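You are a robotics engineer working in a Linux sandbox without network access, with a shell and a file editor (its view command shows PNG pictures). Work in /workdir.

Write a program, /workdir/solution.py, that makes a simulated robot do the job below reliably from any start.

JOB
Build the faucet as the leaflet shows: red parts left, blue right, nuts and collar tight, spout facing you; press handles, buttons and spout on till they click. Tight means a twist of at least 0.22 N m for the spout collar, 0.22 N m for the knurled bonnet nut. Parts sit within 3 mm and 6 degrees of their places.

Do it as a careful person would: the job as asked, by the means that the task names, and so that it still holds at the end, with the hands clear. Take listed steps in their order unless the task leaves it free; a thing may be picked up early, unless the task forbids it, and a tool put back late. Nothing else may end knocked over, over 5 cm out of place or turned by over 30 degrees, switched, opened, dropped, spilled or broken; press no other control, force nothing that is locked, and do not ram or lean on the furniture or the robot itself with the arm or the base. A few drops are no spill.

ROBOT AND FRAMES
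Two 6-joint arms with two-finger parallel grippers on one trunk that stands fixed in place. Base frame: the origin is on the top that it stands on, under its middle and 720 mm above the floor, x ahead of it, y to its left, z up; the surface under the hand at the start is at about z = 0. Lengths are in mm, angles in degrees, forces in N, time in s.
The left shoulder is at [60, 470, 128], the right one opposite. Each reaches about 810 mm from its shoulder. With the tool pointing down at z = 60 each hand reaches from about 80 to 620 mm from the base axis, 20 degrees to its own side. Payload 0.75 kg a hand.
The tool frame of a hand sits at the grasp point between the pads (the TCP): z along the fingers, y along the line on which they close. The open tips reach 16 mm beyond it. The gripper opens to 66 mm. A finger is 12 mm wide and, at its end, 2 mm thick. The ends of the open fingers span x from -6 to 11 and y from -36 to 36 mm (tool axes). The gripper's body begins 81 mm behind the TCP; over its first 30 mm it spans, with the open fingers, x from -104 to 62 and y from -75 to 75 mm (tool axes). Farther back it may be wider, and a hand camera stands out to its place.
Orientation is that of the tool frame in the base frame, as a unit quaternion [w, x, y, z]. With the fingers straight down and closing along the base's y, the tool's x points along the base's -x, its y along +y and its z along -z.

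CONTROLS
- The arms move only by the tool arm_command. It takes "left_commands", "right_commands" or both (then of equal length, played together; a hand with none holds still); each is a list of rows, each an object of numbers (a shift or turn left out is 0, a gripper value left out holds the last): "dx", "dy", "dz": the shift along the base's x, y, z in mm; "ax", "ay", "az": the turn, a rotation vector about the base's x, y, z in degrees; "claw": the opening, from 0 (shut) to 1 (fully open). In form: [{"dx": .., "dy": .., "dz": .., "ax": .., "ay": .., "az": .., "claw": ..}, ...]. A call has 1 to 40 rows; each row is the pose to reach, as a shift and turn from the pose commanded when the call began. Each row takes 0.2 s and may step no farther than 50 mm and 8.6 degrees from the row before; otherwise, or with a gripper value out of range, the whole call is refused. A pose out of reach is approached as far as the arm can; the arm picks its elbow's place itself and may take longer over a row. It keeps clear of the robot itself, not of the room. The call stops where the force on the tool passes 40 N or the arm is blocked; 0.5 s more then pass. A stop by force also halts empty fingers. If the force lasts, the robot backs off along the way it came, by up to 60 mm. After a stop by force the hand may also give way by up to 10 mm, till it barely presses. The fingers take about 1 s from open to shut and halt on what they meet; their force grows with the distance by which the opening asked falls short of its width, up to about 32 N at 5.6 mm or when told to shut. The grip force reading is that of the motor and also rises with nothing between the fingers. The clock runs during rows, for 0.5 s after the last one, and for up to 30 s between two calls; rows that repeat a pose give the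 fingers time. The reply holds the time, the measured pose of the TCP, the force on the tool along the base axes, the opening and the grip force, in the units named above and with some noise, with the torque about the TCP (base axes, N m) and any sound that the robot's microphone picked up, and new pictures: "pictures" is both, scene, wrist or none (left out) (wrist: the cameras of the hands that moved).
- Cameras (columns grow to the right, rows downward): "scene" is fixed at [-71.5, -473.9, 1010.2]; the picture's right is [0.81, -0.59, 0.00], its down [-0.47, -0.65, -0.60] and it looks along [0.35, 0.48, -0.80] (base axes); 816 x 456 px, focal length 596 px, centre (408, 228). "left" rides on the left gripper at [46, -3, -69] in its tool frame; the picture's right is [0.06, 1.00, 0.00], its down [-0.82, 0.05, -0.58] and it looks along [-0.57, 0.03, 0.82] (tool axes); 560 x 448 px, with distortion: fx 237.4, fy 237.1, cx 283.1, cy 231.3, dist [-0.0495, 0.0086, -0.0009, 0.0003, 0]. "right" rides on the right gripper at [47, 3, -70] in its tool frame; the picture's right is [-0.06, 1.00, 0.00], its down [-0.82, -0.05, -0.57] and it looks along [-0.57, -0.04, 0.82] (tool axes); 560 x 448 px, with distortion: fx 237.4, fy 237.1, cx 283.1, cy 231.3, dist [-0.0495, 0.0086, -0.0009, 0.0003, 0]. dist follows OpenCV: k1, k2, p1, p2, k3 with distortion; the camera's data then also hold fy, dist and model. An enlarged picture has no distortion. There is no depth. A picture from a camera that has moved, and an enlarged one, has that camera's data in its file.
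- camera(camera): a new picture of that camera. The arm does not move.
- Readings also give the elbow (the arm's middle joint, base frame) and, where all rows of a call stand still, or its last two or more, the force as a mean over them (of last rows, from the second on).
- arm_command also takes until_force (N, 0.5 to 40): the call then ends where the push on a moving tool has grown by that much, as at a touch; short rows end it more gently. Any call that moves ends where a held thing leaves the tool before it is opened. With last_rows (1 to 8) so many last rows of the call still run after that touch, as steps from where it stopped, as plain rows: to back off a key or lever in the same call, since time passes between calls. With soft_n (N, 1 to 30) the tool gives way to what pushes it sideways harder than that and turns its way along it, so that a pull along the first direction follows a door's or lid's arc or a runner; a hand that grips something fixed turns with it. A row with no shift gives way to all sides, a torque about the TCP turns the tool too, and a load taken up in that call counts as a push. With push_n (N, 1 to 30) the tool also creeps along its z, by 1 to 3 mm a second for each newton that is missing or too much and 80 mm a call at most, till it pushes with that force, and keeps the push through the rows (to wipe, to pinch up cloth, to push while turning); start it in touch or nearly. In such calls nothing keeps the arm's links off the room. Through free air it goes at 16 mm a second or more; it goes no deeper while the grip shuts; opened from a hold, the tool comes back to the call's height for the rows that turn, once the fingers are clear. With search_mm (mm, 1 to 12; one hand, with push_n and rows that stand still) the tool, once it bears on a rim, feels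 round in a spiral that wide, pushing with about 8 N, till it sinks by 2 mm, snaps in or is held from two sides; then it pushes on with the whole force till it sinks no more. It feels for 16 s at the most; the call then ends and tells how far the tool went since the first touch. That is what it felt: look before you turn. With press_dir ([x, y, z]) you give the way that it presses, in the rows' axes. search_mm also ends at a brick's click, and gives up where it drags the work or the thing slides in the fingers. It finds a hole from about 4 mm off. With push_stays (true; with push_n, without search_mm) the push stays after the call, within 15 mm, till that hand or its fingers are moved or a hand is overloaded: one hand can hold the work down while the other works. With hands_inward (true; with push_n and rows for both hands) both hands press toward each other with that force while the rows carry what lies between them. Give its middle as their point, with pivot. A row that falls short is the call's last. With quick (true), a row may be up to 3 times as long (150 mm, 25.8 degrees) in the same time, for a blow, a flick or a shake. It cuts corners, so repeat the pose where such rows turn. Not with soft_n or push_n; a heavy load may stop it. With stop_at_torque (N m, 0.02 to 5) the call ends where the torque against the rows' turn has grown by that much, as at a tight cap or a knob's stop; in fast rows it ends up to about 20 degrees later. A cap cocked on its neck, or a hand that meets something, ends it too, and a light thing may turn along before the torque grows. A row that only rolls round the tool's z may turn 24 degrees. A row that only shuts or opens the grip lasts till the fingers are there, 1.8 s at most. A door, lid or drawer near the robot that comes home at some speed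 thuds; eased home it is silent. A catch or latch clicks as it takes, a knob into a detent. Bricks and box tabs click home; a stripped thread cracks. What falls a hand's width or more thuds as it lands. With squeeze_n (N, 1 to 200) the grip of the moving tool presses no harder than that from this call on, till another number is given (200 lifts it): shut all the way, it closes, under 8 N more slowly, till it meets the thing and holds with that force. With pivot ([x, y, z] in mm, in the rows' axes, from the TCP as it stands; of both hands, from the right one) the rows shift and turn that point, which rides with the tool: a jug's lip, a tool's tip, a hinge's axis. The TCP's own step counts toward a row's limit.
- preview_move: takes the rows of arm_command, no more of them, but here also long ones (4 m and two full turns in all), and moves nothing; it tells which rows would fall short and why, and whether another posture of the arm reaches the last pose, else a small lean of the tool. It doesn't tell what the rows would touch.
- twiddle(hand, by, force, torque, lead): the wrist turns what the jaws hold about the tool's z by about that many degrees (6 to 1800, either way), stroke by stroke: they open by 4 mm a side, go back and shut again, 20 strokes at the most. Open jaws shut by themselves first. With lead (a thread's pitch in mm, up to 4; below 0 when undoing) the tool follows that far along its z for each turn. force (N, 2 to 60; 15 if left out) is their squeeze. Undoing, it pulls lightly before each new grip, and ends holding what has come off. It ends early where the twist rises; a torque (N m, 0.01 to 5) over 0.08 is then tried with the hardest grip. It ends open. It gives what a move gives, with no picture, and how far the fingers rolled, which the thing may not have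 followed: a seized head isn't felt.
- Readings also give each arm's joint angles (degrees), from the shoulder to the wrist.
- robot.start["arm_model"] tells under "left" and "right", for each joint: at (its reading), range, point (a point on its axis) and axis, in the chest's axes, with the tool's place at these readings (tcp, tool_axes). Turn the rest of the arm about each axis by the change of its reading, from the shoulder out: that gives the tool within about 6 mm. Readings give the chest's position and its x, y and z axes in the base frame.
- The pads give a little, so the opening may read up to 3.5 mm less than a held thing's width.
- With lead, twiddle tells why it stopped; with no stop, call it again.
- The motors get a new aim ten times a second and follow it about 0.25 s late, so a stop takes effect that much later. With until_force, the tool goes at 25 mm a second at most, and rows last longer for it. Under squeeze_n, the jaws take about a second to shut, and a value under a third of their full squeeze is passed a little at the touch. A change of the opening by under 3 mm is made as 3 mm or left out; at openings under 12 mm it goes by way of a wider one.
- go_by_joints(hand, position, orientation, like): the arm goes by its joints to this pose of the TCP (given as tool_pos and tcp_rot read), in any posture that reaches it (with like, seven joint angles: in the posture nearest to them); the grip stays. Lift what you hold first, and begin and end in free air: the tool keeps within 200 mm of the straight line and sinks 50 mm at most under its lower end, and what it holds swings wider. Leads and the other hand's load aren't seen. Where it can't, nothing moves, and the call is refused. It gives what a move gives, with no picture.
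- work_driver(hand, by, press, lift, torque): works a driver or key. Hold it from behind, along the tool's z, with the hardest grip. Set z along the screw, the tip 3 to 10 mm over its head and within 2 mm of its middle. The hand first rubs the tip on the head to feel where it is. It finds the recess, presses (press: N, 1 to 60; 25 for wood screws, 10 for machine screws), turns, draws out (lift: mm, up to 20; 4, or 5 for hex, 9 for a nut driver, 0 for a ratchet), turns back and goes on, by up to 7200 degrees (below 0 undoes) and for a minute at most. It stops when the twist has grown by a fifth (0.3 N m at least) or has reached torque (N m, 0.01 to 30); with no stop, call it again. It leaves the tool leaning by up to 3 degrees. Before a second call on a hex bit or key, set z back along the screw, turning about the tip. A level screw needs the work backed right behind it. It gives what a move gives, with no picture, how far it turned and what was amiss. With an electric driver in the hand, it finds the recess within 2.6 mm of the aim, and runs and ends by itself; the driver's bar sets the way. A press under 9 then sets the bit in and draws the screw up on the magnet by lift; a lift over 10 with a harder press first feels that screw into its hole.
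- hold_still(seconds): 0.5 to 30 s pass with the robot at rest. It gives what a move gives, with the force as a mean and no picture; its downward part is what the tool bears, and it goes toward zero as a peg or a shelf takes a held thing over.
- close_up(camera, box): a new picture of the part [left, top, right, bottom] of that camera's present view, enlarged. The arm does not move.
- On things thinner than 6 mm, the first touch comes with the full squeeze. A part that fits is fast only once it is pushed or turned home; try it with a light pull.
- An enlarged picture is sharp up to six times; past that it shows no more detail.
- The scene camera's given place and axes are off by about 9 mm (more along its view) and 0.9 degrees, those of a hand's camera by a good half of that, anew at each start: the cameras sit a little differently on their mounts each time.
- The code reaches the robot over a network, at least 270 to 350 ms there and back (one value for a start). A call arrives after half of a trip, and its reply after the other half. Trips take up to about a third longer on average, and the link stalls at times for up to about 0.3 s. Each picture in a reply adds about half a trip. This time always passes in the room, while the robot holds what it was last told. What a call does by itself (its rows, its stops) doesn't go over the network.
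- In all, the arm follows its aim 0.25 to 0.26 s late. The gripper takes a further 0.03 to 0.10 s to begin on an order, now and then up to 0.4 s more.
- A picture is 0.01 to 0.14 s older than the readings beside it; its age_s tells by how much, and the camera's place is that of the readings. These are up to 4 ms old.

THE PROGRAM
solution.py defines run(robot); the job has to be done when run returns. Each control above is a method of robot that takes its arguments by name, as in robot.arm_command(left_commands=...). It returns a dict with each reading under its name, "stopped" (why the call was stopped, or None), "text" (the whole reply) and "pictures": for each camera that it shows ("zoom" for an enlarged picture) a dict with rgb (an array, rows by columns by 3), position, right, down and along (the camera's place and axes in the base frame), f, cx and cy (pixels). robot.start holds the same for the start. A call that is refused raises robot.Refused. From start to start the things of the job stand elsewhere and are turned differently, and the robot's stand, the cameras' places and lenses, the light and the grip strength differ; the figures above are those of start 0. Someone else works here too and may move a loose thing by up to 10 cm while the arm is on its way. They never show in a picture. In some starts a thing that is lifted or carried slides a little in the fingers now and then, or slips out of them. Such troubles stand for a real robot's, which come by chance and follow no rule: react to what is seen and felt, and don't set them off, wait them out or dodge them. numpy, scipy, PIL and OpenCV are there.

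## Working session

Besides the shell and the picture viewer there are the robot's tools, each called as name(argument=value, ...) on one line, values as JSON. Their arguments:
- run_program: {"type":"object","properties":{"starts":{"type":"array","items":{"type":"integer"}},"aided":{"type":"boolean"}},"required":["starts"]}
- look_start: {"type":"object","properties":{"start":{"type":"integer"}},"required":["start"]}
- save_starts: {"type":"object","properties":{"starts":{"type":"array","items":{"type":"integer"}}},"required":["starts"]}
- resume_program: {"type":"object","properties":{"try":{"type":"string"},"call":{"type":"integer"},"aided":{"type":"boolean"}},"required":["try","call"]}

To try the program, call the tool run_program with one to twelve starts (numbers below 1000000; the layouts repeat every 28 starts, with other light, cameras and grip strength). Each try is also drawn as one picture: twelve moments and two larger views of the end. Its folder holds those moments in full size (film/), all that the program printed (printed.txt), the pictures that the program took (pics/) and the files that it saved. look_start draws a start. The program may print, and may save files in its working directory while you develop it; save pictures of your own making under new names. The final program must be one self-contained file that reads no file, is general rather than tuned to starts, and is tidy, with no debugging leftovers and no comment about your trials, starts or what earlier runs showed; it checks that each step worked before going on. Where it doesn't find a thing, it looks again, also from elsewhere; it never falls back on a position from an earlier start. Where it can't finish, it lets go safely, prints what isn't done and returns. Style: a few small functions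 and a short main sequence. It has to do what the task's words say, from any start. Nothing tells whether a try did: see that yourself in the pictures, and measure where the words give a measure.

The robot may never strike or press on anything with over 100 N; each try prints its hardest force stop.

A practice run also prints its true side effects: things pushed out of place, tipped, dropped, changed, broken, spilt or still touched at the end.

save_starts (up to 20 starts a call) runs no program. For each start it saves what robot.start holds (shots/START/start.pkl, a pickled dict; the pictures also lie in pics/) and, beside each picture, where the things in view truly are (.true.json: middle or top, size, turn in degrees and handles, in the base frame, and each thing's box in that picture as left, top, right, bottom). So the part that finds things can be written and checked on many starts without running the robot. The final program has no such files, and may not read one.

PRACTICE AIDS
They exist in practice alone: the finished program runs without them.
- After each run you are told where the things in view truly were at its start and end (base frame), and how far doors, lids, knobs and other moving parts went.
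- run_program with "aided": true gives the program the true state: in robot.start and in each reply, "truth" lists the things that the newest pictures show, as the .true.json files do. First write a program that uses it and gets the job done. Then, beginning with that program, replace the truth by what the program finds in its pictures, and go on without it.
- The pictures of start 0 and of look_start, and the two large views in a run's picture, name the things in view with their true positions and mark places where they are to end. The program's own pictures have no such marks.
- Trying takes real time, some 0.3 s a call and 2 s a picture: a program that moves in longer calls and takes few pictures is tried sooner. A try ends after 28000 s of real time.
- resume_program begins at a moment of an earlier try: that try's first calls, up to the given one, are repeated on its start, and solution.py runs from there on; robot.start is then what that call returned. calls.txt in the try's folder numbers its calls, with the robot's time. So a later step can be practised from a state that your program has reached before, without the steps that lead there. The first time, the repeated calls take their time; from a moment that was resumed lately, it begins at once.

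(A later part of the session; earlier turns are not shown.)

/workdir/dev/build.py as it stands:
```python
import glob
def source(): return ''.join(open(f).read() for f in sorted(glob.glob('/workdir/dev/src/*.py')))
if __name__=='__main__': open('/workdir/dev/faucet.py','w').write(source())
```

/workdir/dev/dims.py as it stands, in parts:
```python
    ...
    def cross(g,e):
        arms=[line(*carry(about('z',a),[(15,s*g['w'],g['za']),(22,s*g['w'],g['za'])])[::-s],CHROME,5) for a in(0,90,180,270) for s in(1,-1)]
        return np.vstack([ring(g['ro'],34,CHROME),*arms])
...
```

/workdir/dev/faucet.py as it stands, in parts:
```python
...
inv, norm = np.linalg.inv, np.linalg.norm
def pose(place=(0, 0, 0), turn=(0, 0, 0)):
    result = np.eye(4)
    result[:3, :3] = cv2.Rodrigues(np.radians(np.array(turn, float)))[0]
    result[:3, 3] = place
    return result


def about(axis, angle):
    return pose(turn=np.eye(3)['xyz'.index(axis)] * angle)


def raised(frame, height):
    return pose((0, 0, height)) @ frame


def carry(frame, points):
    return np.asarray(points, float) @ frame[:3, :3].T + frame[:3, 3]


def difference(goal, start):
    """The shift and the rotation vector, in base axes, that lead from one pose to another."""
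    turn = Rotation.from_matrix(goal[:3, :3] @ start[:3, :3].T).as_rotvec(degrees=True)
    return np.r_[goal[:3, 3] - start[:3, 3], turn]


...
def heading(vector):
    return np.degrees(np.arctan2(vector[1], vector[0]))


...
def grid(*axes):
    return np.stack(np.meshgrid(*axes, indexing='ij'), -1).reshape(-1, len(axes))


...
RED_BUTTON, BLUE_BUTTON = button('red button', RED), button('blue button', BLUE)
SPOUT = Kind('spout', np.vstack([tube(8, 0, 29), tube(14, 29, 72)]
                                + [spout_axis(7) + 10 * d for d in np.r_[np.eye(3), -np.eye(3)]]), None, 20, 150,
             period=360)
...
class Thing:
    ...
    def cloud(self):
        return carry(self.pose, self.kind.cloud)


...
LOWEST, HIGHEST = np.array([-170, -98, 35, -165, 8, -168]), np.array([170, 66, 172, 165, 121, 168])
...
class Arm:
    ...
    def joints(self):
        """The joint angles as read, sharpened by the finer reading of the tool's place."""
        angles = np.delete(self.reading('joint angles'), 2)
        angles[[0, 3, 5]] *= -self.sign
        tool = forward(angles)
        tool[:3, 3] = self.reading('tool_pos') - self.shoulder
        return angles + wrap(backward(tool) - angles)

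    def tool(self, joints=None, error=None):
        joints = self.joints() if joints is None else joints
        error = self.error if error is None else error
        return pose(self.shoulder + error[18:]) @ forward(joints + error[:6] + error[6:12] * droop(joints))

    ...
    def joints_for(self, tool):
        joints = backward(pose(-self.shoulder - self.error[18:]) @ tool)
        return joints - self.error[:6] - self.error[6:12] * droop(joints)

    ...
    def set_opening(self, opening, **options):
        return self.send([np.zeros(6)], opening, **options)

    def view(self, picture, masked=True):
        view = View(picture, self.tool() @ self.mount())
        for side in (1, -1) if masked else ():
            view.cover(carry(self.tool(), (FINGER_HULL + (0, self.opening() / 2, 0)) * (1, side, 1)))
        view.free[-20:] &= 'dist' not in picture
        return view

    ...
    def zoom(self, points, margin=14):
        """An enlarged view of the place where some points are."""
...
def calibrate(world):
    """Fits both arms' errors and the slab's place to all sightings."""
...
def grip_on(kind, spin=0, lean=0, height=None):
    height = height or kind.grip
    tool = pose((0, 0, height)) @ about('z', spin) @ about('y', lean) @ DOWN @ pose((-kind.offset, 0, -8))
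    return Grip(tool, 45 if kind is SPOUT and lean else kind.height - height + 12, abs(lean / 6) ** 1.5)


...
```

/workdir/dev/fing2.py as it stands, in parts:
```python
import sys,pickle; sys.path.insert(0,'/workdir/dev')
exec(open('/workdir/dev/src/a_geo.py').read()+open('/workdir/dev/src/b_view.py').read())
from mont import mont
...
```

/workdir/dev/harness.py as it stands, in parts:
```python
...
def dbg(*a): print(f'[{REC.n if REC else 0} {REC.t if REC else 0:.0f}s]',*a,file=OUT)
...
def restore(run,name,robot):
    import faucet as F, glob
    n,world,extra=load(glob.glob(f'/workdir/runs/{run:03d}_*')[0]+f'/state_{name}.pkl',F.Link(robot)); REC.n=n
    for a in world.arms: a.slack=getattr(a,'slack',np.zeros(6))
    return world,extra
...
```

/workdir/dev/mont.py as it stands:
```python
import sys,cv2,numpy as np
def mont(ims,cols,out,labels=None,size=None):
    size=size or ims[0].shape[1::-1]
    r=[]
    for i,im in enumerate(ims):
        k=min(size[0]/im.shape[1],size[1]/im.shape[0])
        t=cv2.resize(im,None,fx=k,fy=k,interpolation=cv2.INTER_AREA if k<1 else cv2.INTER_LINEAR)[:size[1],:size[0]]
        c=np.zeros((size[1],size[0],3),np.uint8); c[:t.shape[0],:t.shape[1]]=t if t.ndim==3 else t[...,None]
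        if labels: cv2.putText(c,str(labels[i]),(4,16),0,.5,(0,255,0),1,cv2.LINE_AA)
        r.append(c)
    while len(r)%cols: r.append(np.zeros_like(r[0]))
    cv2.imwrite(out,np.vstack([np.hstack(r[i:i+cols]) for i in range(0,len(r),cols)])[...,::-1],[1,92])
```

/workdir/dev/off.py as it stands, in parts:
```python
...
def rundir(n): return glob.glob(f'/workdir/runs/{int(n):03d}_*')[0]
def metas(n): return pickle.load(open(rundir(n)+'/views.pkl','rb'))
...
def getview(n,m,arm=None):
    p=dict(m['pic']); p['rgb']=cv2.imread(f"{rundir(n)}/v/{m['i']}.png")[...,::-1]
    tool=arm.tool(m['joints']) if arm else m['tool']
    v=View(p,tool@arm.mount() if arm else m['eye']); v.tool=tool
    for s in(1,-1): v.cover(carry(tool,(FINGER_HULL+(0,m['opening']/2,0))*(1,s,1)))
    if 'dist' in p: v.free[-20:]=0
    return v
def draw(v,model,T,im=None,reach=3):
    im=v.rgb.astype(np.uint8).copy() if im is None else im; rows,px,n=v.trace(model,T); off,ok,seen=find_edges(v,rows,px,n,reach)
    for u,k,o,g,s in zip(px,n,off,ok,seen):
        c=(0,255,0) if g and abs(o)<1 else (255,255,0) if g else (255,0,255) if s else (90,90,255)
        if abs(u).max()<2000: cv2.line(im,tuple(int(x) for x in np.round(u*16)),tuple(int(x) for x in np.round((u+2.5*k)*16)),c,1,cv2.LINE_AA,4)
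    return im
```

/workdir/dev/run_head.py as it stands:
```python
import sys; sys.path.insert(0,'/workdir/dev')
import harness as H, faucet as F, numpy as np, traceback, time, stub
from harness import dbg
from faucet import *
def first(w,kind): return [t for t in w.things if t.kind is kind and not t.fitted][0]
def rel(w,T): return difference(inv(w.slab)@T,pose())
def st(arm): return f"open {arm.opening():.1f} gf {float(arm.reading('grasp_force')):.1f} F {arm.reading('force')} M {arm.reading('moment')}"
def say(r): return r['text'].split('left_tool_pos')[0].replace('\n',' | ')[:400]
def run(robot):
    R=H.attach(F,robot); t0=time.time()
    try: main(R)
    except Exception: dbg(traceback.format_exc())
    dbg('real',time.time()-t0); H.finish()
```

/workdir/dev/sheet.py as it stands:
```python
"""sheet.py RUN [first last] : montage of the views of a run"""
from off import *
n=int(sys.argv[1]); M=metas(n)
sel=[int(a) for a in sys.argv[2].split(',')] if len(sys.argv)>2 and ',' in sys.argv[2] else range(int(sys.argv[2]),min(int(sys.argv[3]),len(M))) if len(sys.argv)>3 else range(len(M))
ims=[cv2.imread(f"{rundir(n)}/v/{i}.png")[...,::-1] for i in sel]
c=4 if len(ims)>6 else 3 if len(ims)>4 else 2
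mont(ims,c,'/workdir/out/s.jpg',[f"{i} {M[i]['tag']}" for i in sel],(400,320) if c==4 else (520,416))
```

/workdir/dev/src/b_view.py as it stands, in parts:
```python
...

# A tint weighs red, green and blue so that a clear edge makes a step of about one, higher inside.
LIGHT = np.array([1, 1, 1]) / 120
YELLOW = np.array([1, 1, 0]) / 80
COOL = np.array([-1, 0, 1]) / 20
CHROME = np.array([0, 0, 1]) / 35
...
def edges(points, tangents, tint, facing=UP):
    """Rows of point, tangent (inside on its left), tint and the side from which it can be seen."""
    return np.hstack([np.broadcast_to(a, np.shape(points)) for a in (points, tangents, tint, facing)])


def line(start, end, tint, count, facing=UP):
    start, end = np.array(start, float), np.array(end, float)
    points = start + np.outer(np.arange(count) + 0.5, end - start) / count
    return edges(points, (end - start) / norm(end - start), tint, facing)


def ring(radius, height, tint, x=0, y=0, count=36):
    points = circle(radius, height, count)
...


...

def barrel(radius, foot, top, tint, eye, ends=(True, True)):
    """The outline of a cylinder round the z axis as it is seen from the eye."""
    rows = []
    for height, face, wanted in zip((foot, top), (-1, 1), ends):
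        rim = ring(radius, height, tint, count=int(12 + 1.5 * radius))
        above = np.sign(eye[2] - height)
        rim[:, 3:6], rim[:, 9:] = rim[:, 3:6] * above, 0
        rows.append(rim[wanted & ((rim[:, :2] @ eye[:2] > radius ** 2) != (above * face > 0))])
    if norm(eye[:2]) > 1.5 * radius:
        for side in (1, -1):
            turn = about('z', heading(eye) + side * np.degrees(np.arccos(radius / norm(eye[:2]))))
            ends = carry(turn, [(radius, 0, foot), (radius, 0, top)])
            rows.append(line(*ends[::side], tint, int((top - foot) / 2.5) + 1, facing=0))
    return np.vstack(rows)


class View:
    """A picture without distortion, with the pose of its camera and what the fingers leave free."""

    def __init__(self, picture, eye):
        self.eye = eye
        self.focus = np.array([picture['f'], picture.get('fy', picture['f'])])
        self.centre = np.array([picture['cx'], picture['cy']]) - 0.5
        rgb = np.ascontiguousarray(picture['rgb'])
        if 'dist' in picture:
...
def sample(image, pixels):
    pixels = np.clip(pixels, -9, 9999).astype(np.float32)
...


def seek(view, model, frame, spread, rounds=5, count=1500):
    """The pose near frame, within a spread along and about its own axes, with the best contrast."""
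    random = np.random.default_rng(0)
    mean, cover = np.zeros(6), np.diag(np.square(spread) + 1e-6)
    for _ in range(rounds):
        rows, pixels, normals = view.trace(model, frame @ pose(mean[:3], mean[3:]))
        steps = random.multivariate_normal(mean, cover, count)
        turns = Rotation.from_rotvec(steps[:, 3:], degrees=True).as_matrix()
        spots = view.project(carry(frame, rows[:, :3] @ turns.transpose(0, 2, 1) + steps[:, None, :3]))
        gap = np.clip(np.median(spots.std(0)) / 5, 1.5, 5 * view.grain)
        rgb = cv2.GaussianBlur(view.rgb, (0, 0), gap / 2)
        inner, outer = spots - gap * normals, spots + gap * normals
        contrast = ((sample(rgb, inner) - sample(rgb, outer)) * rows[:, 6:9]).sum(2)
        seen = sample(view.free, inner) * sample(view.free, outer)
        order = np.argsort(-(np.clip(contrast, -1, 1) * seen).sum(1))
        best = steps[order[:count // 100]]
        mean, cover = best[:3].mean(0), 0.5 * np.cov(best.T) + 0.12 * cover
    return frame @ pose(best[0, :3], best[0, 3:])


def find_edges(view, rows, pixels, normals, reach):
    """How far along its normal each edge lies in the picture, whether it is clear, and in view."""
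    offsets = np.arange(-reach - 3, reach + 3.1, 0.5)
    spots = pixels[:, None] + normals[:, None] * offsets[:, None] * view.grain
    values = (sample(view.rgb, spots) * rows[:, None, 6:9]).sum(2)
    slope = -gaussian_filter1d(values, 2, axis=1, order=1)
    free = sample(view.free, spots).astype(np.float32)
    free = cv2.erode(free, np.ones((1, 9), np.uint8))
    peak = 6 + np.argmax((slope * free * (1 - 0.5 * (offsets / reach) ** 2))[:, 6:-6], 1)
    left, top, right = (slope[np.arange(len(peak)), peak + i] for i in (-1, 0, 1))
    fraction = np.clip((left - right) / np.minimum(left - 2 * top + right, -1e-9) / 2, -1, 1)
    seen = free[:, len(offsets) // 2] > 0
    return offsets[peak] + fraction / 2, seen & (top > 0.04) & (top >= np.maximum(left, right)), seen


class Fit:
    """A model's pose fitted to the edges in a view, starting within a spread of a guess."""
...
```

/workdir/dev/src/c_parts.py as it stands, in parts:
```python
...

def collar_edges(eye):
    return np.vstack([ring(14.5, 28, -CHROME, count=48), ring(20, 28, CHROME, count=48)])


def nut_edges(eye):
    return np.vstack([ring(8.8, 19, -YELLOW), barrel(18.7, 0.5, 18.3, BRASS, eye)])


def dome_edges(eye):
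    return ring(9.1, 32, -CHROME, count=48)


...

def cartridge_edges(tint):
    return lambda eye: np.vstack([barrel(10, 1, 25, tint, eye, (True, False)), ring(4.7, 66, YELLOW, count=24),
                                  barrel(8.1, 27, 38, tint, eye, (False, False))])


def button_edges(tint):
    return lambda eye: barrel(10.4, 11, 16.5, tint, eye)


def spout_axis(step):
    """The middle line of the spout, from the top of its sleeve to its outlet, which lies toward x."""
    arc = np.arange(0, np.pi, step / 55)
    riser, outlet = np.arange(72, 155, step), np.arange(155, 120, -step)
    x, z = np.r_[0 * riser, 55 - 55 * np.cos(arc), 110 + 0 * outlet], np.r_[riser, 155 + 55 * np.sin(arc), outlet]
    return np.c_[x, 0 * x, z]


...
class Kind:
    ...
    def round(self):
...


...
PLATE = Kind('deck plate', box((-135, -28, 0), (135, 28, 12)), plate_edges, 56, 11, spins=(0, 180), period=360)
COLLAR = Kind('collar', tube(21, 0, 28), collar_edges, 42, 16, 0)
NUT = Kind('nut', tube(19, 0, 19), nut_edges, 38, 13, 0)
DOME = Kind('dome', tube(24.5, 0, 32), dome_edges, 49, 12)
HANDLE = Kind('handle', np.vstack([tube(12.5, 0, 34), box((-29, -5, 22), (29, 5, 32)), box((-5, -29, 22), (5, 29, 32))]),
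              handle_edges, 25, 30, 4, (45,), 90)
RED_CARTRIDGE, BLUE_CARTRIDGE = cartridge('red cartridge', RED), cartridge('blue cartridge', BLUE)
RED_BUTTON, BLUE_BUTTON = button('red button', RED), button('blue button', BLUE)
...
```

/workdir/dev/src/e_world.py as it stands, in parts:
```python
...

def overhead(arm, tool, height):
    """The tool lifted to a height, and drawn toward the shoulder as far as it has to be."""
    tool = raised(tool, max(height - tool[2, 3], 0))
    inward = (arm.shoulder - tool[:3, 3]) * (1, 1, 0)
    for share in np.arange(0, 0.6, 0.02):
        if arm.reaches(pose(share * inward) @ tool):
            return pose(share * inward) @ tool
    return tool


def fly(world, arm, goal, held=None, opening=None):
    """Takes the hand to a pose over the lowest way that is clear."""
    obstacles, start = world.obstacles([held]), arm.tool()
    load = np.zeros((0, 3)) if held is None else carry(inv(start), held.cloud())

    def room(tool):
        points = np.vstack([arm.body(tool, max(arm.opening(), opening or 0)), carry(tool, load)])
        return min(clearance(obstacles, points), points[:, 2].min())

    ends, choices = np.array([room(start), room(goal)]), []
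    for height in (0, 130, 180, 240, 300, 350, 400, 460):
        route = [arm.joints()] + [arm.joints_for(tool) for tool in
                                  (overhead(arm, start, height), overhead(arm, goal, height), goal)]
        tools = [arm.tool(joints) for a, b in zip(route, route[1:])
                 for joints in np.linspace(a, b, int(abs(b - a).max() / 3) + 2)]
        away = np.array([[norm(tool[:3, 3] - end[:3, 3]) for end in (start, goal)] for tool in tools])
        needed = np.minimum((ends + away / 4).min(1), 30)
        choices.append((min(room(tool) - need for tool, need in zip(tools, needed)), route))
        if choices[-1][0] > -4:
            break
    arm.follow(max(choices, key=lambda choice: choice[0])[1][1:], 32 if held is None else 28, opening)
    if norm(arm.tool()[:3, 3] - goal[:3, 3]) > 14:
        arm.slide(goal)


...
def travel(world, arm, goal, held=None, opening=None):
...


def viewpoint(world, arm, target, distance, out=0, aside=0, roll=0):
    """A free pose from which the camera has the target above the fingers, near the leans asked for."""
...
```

View /workdir/out/s.jpg

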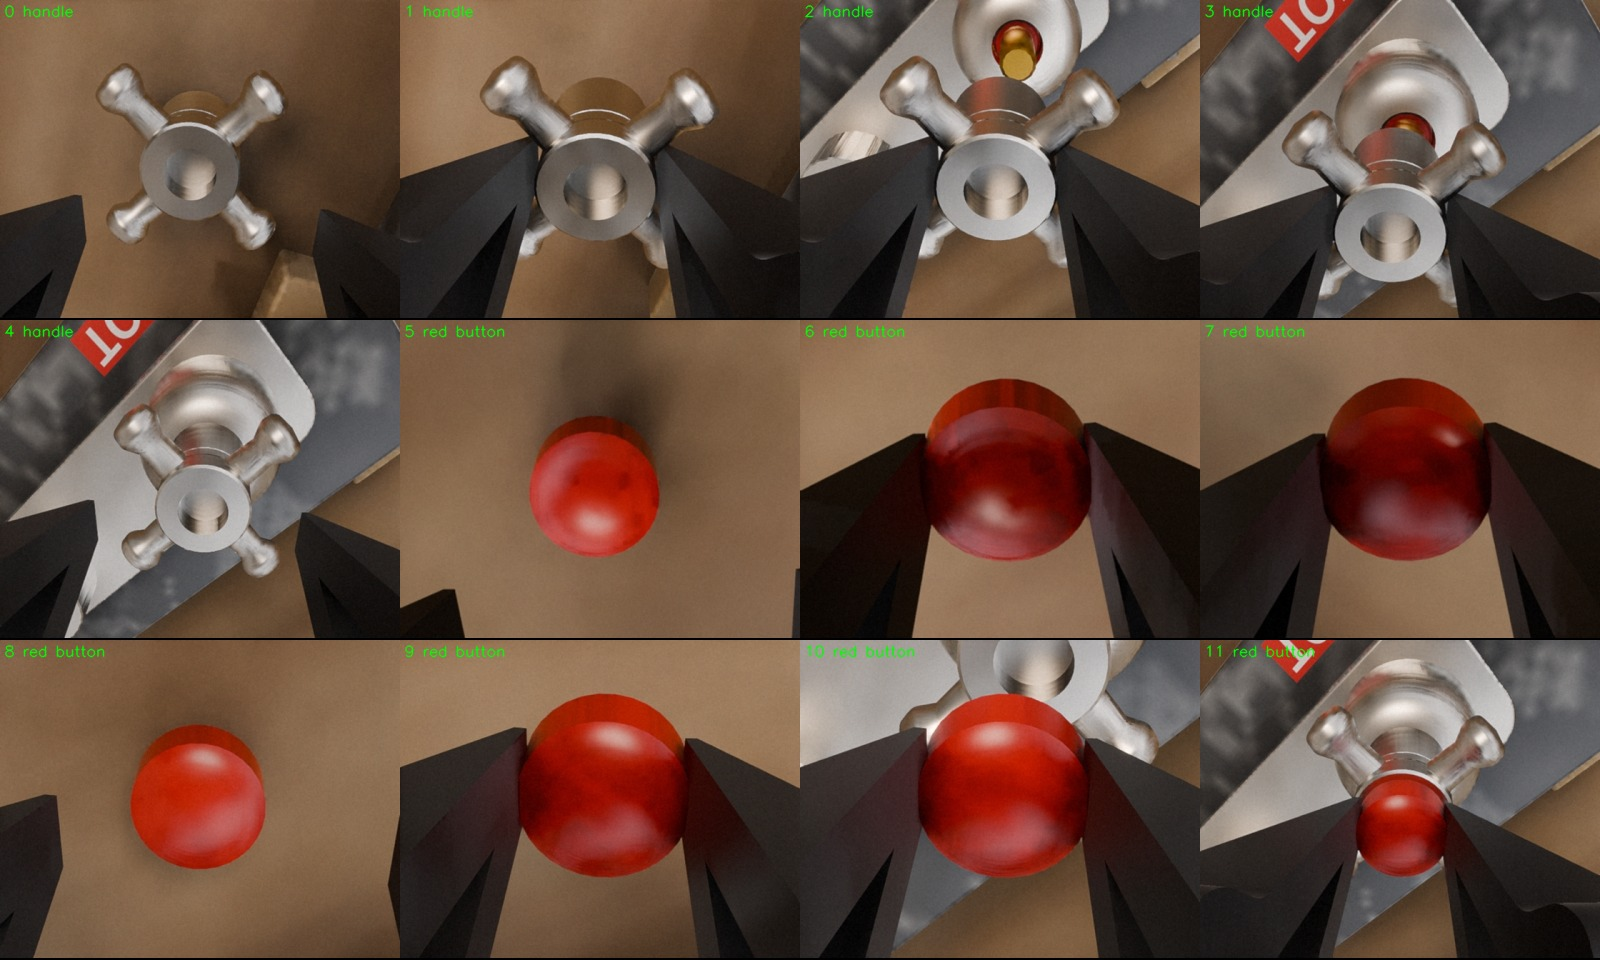

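```bash
cd /workdir && cat > /tmp/a.py <<'E'
from off import *
sel=[(18,0),(18,1),(18,5),(18,6),(18,8),(18,10),(18,13),(18,15),(18,17),(19,5),(19,6),(19,7),(19,8),(15,6),(15,8),(15,10)]
mont([cv2.imread(f"{rundir(n)}/v/{i}.png")[...,::-1] for n,i in sel],4,'/workdir/out/s.jpg',[f'{n}:{i}' for n,i in sel],(400,320))
E
dev/py /tmp/a.py
```

```text
(no output)
```

View /workdir/out/s.jpg

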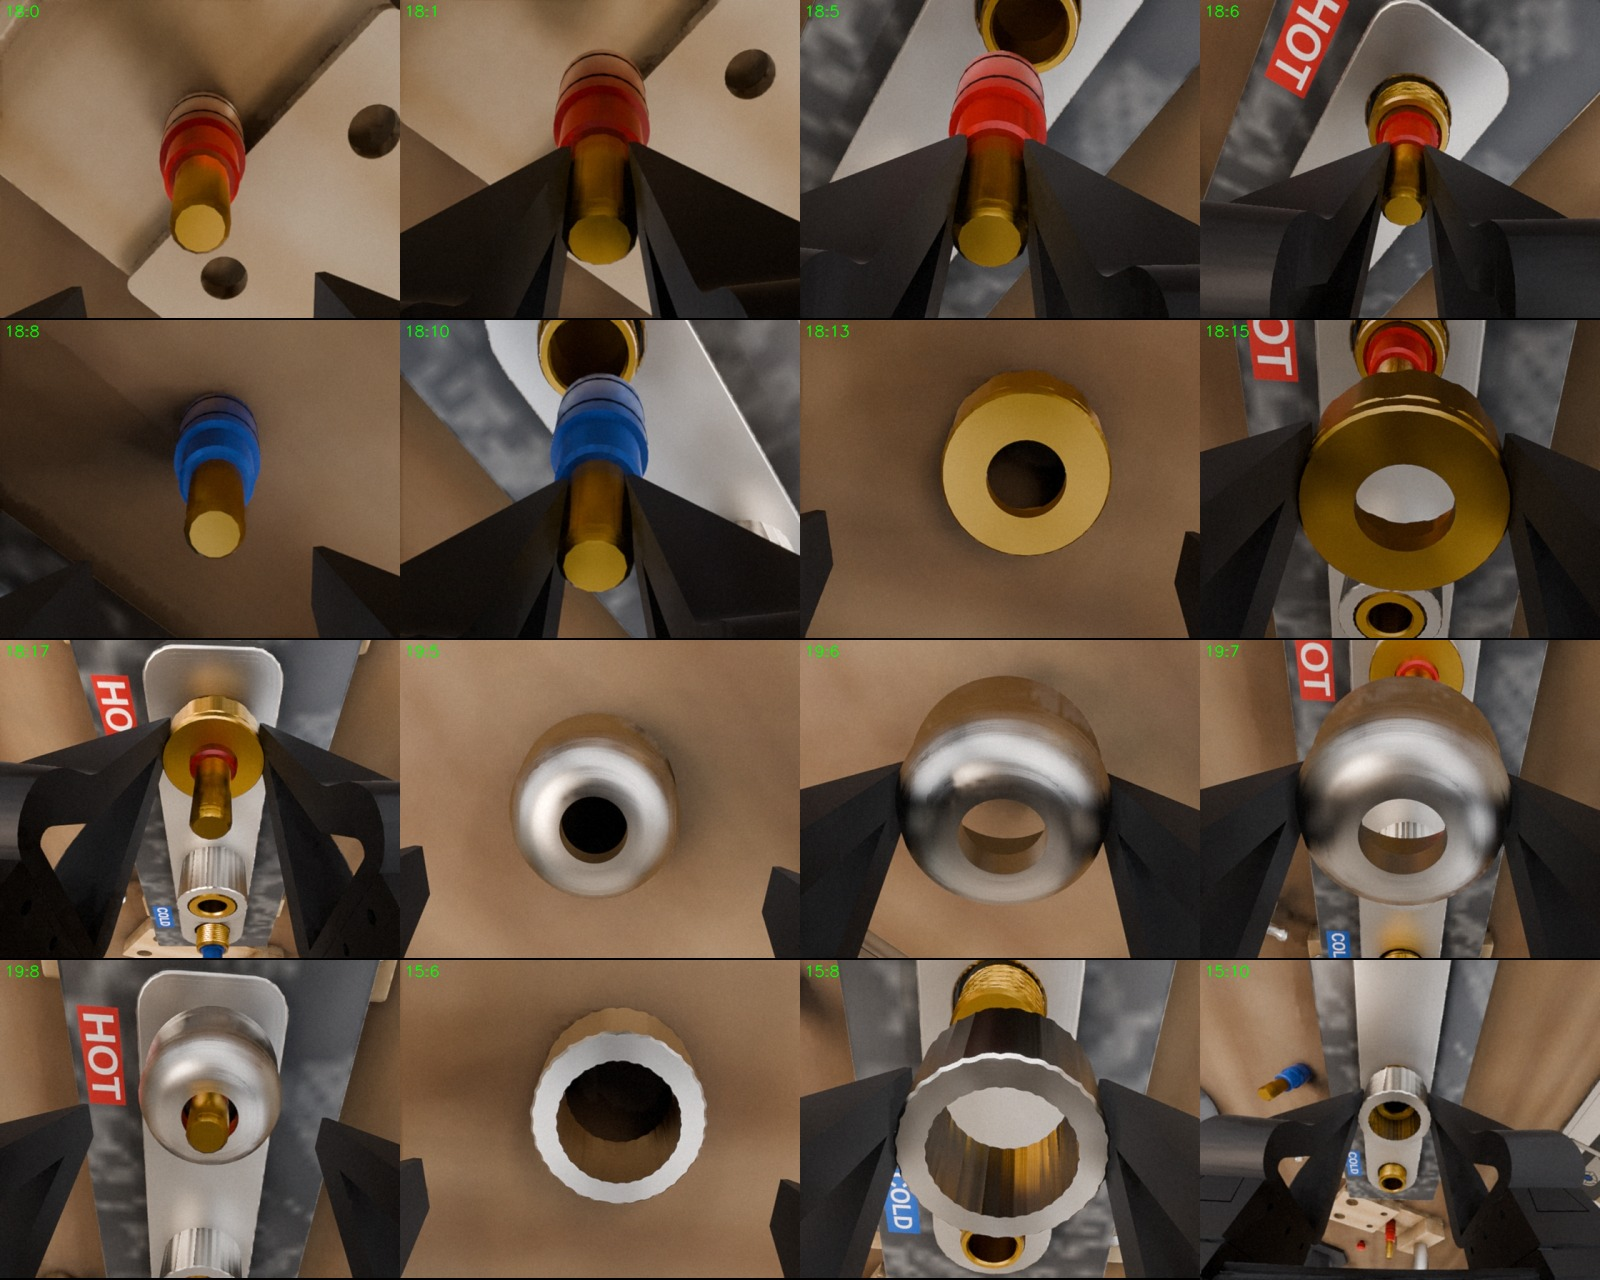

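```bash
cd /workdir && cp -r dev/src dev/src_v1 && python3 - <<'E'
p='/workdir/dev/src/b_view.py'; s=open(p).read()
s=s.replace('''# A tint weighs red, green and blue so that a clear edge makes a step of about one, higher inside.
''','''# A tint weighs red, green and blue so that a clear edge makes a step of about one, higher inside.
# Polished parts mirror what is round them, so any change of colour counts as their edge.
ANY = np.zeros(3)
''')
old=s[s.index("def barrel("):s.index("class View:")]
new='''def unit(vectors):
    return vectors / (norm(vectors, axis=-1, keepdims=True) + 1e-9)


class Lathe:
    """The edge model of a turned part, from the corners (radius, height) of its section, counterclockwise."""

    def __init__(self, *corners, grooves=()):
        self.corners, self.grooves = np.array(corners, float), grooves
        self.solid = np.zeros((320, 120), np.uint8)
        cv2.fillPoly(self.solid, [np.round(self.corners * 4).astype(np.int32) + (0, 2)], 1)
        self.solid = cv2.erode(self.solid, np.ones((3, 3)))

    def __call__(self, eye):
        sides = np.roll(self.corners, -1, 0) - self.corners
        normals = unit(sides[:, ::-1] * (1, -1))
        rows = [ring(radius, height, ANY) for radius, height in self.grooves]
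        for (radius, height), side, before, after in zip(self.corners, sides, np.roll(normals, 1, 0), normals):
            rim = ring(radius + 1e-3, height, ANY, count=int(14 + 2 * radius))
            sight = np.c_[unit(rim[:, :2]) @ eye[:2] - radius, eye[2] - rim[:, 2]]
            first, second = sight @ before > 0, sight @ after > 0
            rows.append(rim[(radius > 0) & ((first != second) | first & (before @ after < 0.8))])
            reach = radius - after[1] * (eye[2] - height) / max(after[0], 1e-6)
            for sign in (1, -1) if after[0] > 0 and abs(reach) < 0.9 * norm(eye[:2]) and norm(side) > 2 else ():
                turn = about('z', heading(eye) + sign * np.degrees(np.arccos(reach / norm(eye[:2]))))
                ends = carry(turn, [(radius, 0, height), (radius + side[0], 0, height + side[1])])
                rows.append(line(*ends, ANY, int(norm(side) / 2.5) + 1))
        rows = np.vstack(rows) * (np.arange(12) < 9)
        return rows[~self.hides(rows[:, :3], eye)]

    def hides(self, points, eye):
        probes = points[:, None] + unit(eye - points)[:, None] * np.arange(1, 70, 1.5)[:, None]
        cells = np.stack([norm(probes[..., :2], axis=2), probes[..., 2]], -1) * 4 + (0, 2)
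        return sample(self.solid, cells).any(1)


def pipe(axis, radius, eye):
    """The outline of a bent tube from points along its middle."""
    tangents = unit(np.gradient(axis, axis=0))
    across = unit(np.cross(tangents, eye - axis))
    return np.vstack([edges(axis + side * across, tangents, ANY, 0) for side in (radius, -radius)])


'''
s=s.replace(old,new)
s=s.replace('''def seek(view,''','''def contrast(steps, tints):
    """How well some steps of colour suit the tints of their edges."""
    return (steps * tints).sum(-1) + ~tints.any(-1) * norm(steps, axis=-1) / 45


def seek(view,''')
s=s.replace('''        contrast = ((sample(rgb, inner) - sample(rgb, outer)) * rows[:, 6:9]).sum(2)
''','''        values = contrast(sample(rgb, inner) - sample(rgb, outer), rows[:, 6:9])
''').replace("np.clip(contrast, -1, 1)","np.clip(values, -1, 1)")
s=s.replace('''    values = (sample(view.rgb, spots) * rows[:, None, 6:9]).sum(2)
    slope = -gaussian_filter1d(values, 2, axis=1, order=1)
''','''    values = sum(sample(view.rgb, spots + normals[:, None, ::-1] * (-aside, aside) * view.grain) for aside in (-1, 0, 1))
    slope = contrast(-gaussian_filter1d(values / 3, 2, axis=1, order=1), rows[:, None, 6:9])
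''')
open(p,'w').write(s)
p='/workdir/dev/src/c_parts.py'; s=open(p).read()
old=s[s.index("def collar_edges"):s.index("def spout_axis")]
new='''COLLAR_EDGES = Lathe((14.5, 0), (20.5, 0), (20.5, 27.5), (20, 28), (14.5, 28))
NUT_EDGES = Lathe((14.5, 0), (18.7, 0), (18.7, 19), (8.8, 19), (8.8, 15), (14.5, 15))
DOME_EDGES = Lathe((22, 0), (24.5, 0), (24.5, 14), (23.8, 20), (22, 25), (19, 29), (15, 31.4), (12, 32), (9.1, 32), (9.1, 29), (22, 14))
CARTRIDGE_EDGES = Lathe((0, 0), (9, 0), (10, 1), (10, 25), (8.2, 25), (8.2, 39), (5.8, 39), (5.8, 65), (4.7, 66), (0, 66), grooves=((10, 6), (10, 14)))
BUTTON_EDGES = Lathe((0, 0), (6, 0), (6, 7), (10.5, 7), (10.5, 14), (9, 16), (6, 17.7), (0, 18.5))
HUB_EDGES = Lathe((0, 0), (11, 0), (11, 20), (12.5, 20), (12.5, 33.5), (12, 34), (6.5, 34), (6.5, 26), (0, 26))


def handle_edges(eye):
    arms = [carry(about('z', angle), grid(x, [0], [27])) for x in ([14, 16.5, 19], [23.5, 24.5, 25.5]) for angle in (0, 90, 180, 270)]
    rows = np.vstack([pipe(axis, radius, eye) for axis, radius in zip(arms, [4] * 4 + [5.5] * 4)])
    return np.vstack([HUB_EDGES(eye), rows[~HUB_EDGES.hides(rows[:, :3], eye)]])


'''
s=s.replace(old,new)
s=s.replace("cartridge_edges(tint)","CARTRIDGE_EDGES").replace("button_edges(tint)","BUTTON_EDGES").replace("collar_edges","COLLAR_EDGES").replace("nut_edges","NUT_EDGES").replace("dome_edges","DOME_EDGES")
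open(p,'w').write(s)
E
cat > dev/ev.py <<'E'
"""views of parts for offline tests"""
from off import *
import re
K={'plate':PLATE,'collar':COLLAR,'nut':NUT,'dome':DOME,'handle':HANDLE,'rc':RED_CARTRIDGE,'bc':BLUE_CARTRIDGE,'rb':RED_BUTTON}
TABLE={'collar':[(14,6),(15,6)],'nut':[(18,13),(19,1)],'dome':[(19,5),(19,9)],'handle':[(22,0)],'rc':[(18,0),(18,3)],'bc':[(18,8)],'rb':[(22,5),(22,8)],'plate':[(14,0),(15,0)]}
HELD={'collar':[(15,7),(15,8)],'nut':[(18,14),(18,15),(19,2),(19,3)],'dome':[(19,6),(19,7),(19,10),(19,11)],'handle':[(22,1),(22,2)],'rc':[(18,1),(18,2),(18,4),(18,5)],'bc':[(18,9),(18,10)],'rb':[(22,6),(22,7),(22,9),(22,10)],'plate':[(15,1),(15,2)]}
def logged(n,i):
    for l in open(rundir(n)+'/dbg.txt'):
        if f'fit v {i} ' in l: return np.array(re.search(r'at \[(.*?)\]',l).group(1).split(),float)
def case(name,n,i):
    m=metas(n)[i]; v=getview(n,m); kind=K[name]
    if 'guess' in m: T=m['guess']
    else:
        p=logged(n,i); T=pose(p)
        if name in('handle','plate') or m['opening']<kind.width+3: T=v.tool@inv(grip_on(kind,kind.spins[0]).tool); T[:3,3]=p
        if m['opening']>kind.width+3: T=pose((p[0],p[1],12 if (n,i)==(18,0) else 0),(0,0,heading(T[:,0])))
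    return v,T,kind
E
cat > /tmp/a.py <<'E'
from ev import *
ims=[];lab=[]
for name in sys.argv[1].split(','):
    for n,i in (TABLE[name][:1]+HELD[name][:2] if len(sys.argv)<3 else TABLE[name]+HELD[name]):
        v,T,kind=case(name,n,i); held=(n,i) in HELD[name]
        sp=(2,2,2,0.5,0.5,0 if kind.round else 2) if held else (3,3,0.3,.2,.2,0 if kind.round else 3)
        g=seek(v,kind.edges,T,sp); f=Fit(v,kind.edges,g,np.add(sp,.01))
        print(name,n,i,'share %.2f'%f.share,f.count,difference(inv(v.tool)@f.pose,inv(v.tool)@T))
        ims.append(draw(v,kind.edges,f.pose)); lab.append(f'{n}:{i}')
mont(ims,3,'/workdir/out/s.jpg',lab,(560,448))
E
dev/py /tmp/a.py rc,rb,handle
```

```text
rc 18 0 share 0.65 146 [-0.34  0.22 -0.44 -0.57 -0.08  0.  ]
rc 18 1 share 0.49 74 [-0.53 -0.4   1.3   0.63 -0.2   0.01]
rc 18 2 share 0.38 59 [ 1.52 -0.03 -1.18  0.38 -0.33  0.  ]
rb 22 5 share 0.54 30 [-0.35  0.01 -1.29 -0.01 -0.29 -0.01]
rb 22 6 share 0.66 21 [ 1.48  0.7  -3.6  -0.47  1.29 -0.01]
rb 22 7 share 0.69 22 [ 1.73  0.71 -3.81 -0.33  1.59 -0.01]
handle 22 0 share 0.39 83 [-1.25  0.13  0.05  0.09 -0.1  -2.17]
handle 22 1 share 0.49 83 [-1.82 -0.59  2.05 -0.01  0.09  1.75]
handle 22 2 share 0.54 90 [-1.7  -0.27  2.14 -0.59  0.32  0.01]
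```

View /workdir/out/s.jpg

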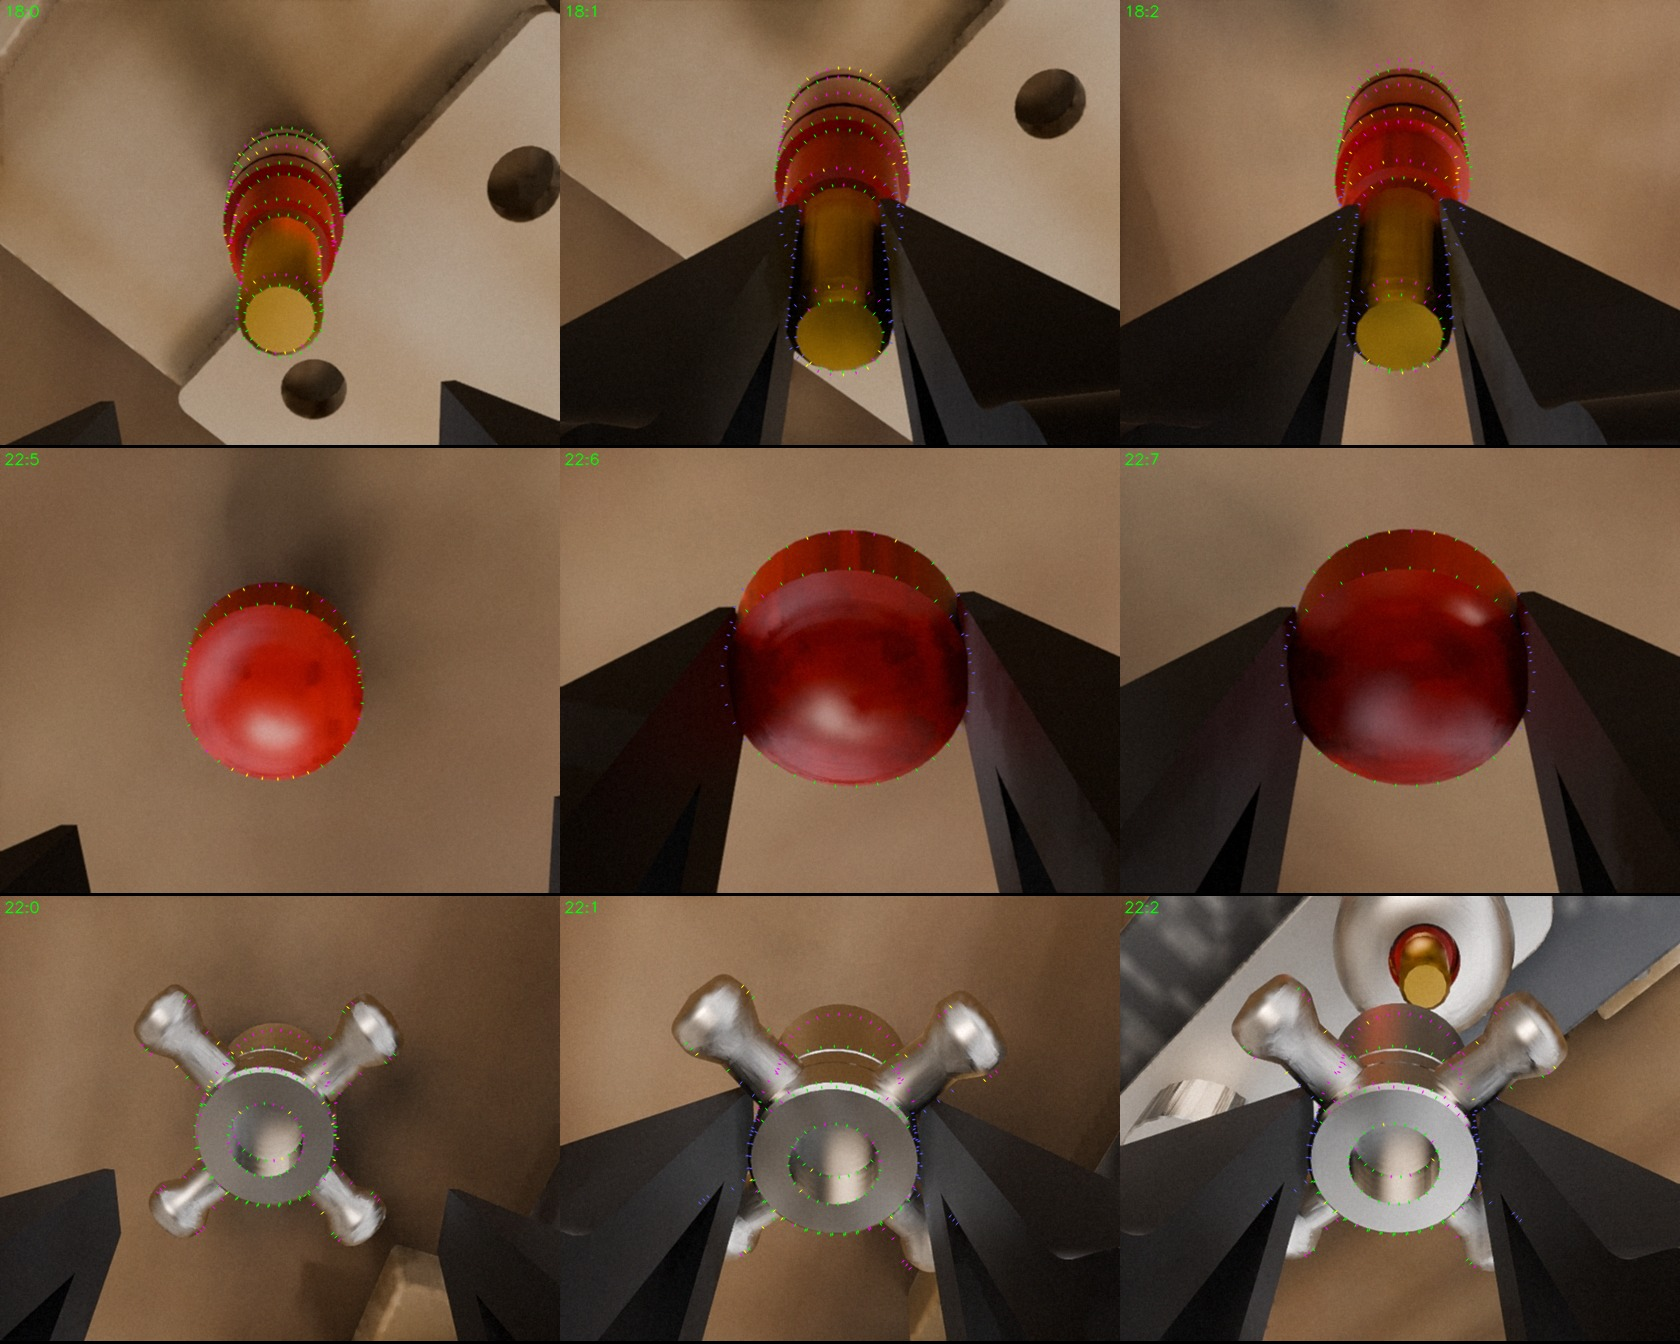

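```bash
cd /workdir && python3 - <<'E'
p='/workdir/dev/src/e_world.py'; s=open(p).read()
old=s[s.index("def overhead("):s.index("def fly(")]
new='''def overhead(arm, tool, height):
    """Joint angles that lift the tool to a height, drawn toward the shoulder as far as it has to be."""
    tool = raised(tool, max(height - tool[2, 3], 0))
    inward = (arm.shoulder - tool[:3, 3]) * (1, 1, 0)
    options = np.array([arm.joints_for(pose(share * inward) @ tool) for share in np.arange(0, 0.6, 0.02)])
    allowed = np.clip(options, LOWEST, HIGHEST)
    return allowed[np.argmin(norm(options - allowed, axis=1) + 0.1 * np.arange(len(options)))]


'''
s=s.replace(old,new)
s=s.replace('''        route = [arm.joints()] + [arm.joints_for(tool) for tool in
                                  (overhead(arm, start, height), overhead(arm, goal, height), goal)]
''','''        route = [arm.joints(), overhead(arm, start, height), overhead(arm, goal, height), arm.joints_for(goal)]
''')
open(p,'w').write(s)
E
python3 dev/build.py
cat > /tmp/body.py <<'E'
def main(R):
    w,_=H.restore(13,'surveyed',R); calibrate(w)
    for t in w.things: dbg(t.kind.name,t.pose[:3,3])
    for kind,side in ((BLUE_CARTRIDGE,0),(DOME,0),(NUT,0),(COLLAR,0),(HANDLE,1),(BLUE_BUTTON,1),(RED_CARTRIDGE,1),(SPOUT,1)):
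        arm=w.arms[side]; H.TAG[0]=kind.name
        ts=[t for t in w.things if t.kind is kind]; t=min(ts,key=lambda t:abs(norm(t.pose[:2,3]-arm.shoulder[:2])-430))
        c=t.cloud().mean(0)
        for out,aside in ((55,0),(75,0)) if kind is not SPOUT else ((30,0),(60,0),(20,40),(20,-40)):
            try:
                tool=viewpoint(w,arm,c,150 if kind is not SPOUT else 260,out,aside); travel(w,arm,tool)
                arm.set_opening(66); arm.zoom(t.cloud(),6); H.VIEWS[-1].update(guess=t.pose)
            except Trouble as e: dbg('trouble',e)
E
cat dev/run_head.py dev/run_mech.py /tmp/body.py > solution.py
```

```text
(no output)
```

resume_program(try="013_start0", call=77, aided=true)

```text
start 0: the program ran to its end; ended at 339 s after 51 calls; force stops 0; side effects: none; picture: runs/024_start0/film.png
truly, at the start (base frame, mm): faucet deck plate middle [337.0, 312.0, 6.0], turned 7.0 degrees; red valve cartridge middle [285.0, -239.0, 45.0], turned -23.0 degrees; handle dome middle [17.0, 174.0, 16.0], turned -166.0 degrees; blue valve cartridge middle [179.0, 49.0, 33.0], turned -166.0 degrees; handle dome middle [42.0, 336.0, 16.0], turned 7.0 degrees; spout collar middle [446.0, 408.0, 14.0], turned -158.0 degrees; knurled bonnet nut middle [410.0, 571.0, 10.0], turned 143.0 degrees; cross handle middle [514.0, -337.0, 17.0], turned -85.0 degrees; knurled bonnet nut middle [295.0, 464.0, 10.0], turned -134.0 degrees; cross handle middle [170.0, -38.0, 17.0], turned 60.0 degrees; blue index button middle [451.0, -247.0, 9.0], turned -62.0 degrees; gooseneck spout middle [318.0, -328.0, 120.0], turned -31.0 degrees; faucet parts block middle [275.0, -236.0, 20.0], turned -121.0 degrees; leaflet middle [617.0, 107.0, 133.0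], turned -92.0 degrees
truly, at the end (base frame, mm): faucet deck plate middle [337.0, 312.0, 6.0], turned 7.0 degrees; red valve cartridge middle [285.0, -239.0, 45.0], turned -23.0 degrees; handle dome middle [17.0, 174.0, 16.0], turned -166.0 degrees; blue valve cartridge middle [179.0, 49.0, 33.0], turned -166.0 degrees; handle dome middle [42.0, 336.0, 16.0], turned 7.0 degrees; spout collar middle [446.0, 408.0, 14.0], turned -158.0 degrees; knurled bonnet nut middle [410.0, 571.0, 10.0], turned 143.0 degrees; cross handle middle [514.0, -337.0, 17.0], turned -85.0 degrees; knurled bonnet nut middle [295.0, 464.0, 10.0], turned -134.0 degrees; cross handle middle [170.0, -38.0, 17.0], turned 60.0 degrees; blue index button middle [451.0, -247.0, 9.0], turned -62.0 degrees; gooseneck spout middle [318.0, -328.0, 120.0], turned -31.0 degrees; faucet parts block middle [275.0, -236.0, 20.0], turned -121.0 degrees; leaflet middle [617.0, 107.0, 133.0], turned -92.0 degrees
```

```bash
cd /workdir && tail -5 runs/024_start0/dbg.txt; dev/py dev/sheet.py 24 0 20
```

```text
[120 319s]   STOP arm_command stopped in row 8 (right hand): the arm was blocked (upper arm on something outside); the commanded pose is now the measured one
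[120 319s] trouble the right arm was stopped: stopped in row 8 (right hand): the arm was blocked (upper arm on something outside); the commanded pose is now the measured one
[121 322s]   STOP arm_command stopped in row 5 (right hand): the arm was blocked (upper arm on something outside); the commanded pose is now the measured one
[121 322s] trouble the right arm was stopped: stopped in row 5 (right hand): the arm was blocked (upper arm on something outside); the commanded pose is now the measured one
[128 338s] real 44.37146282196045
```

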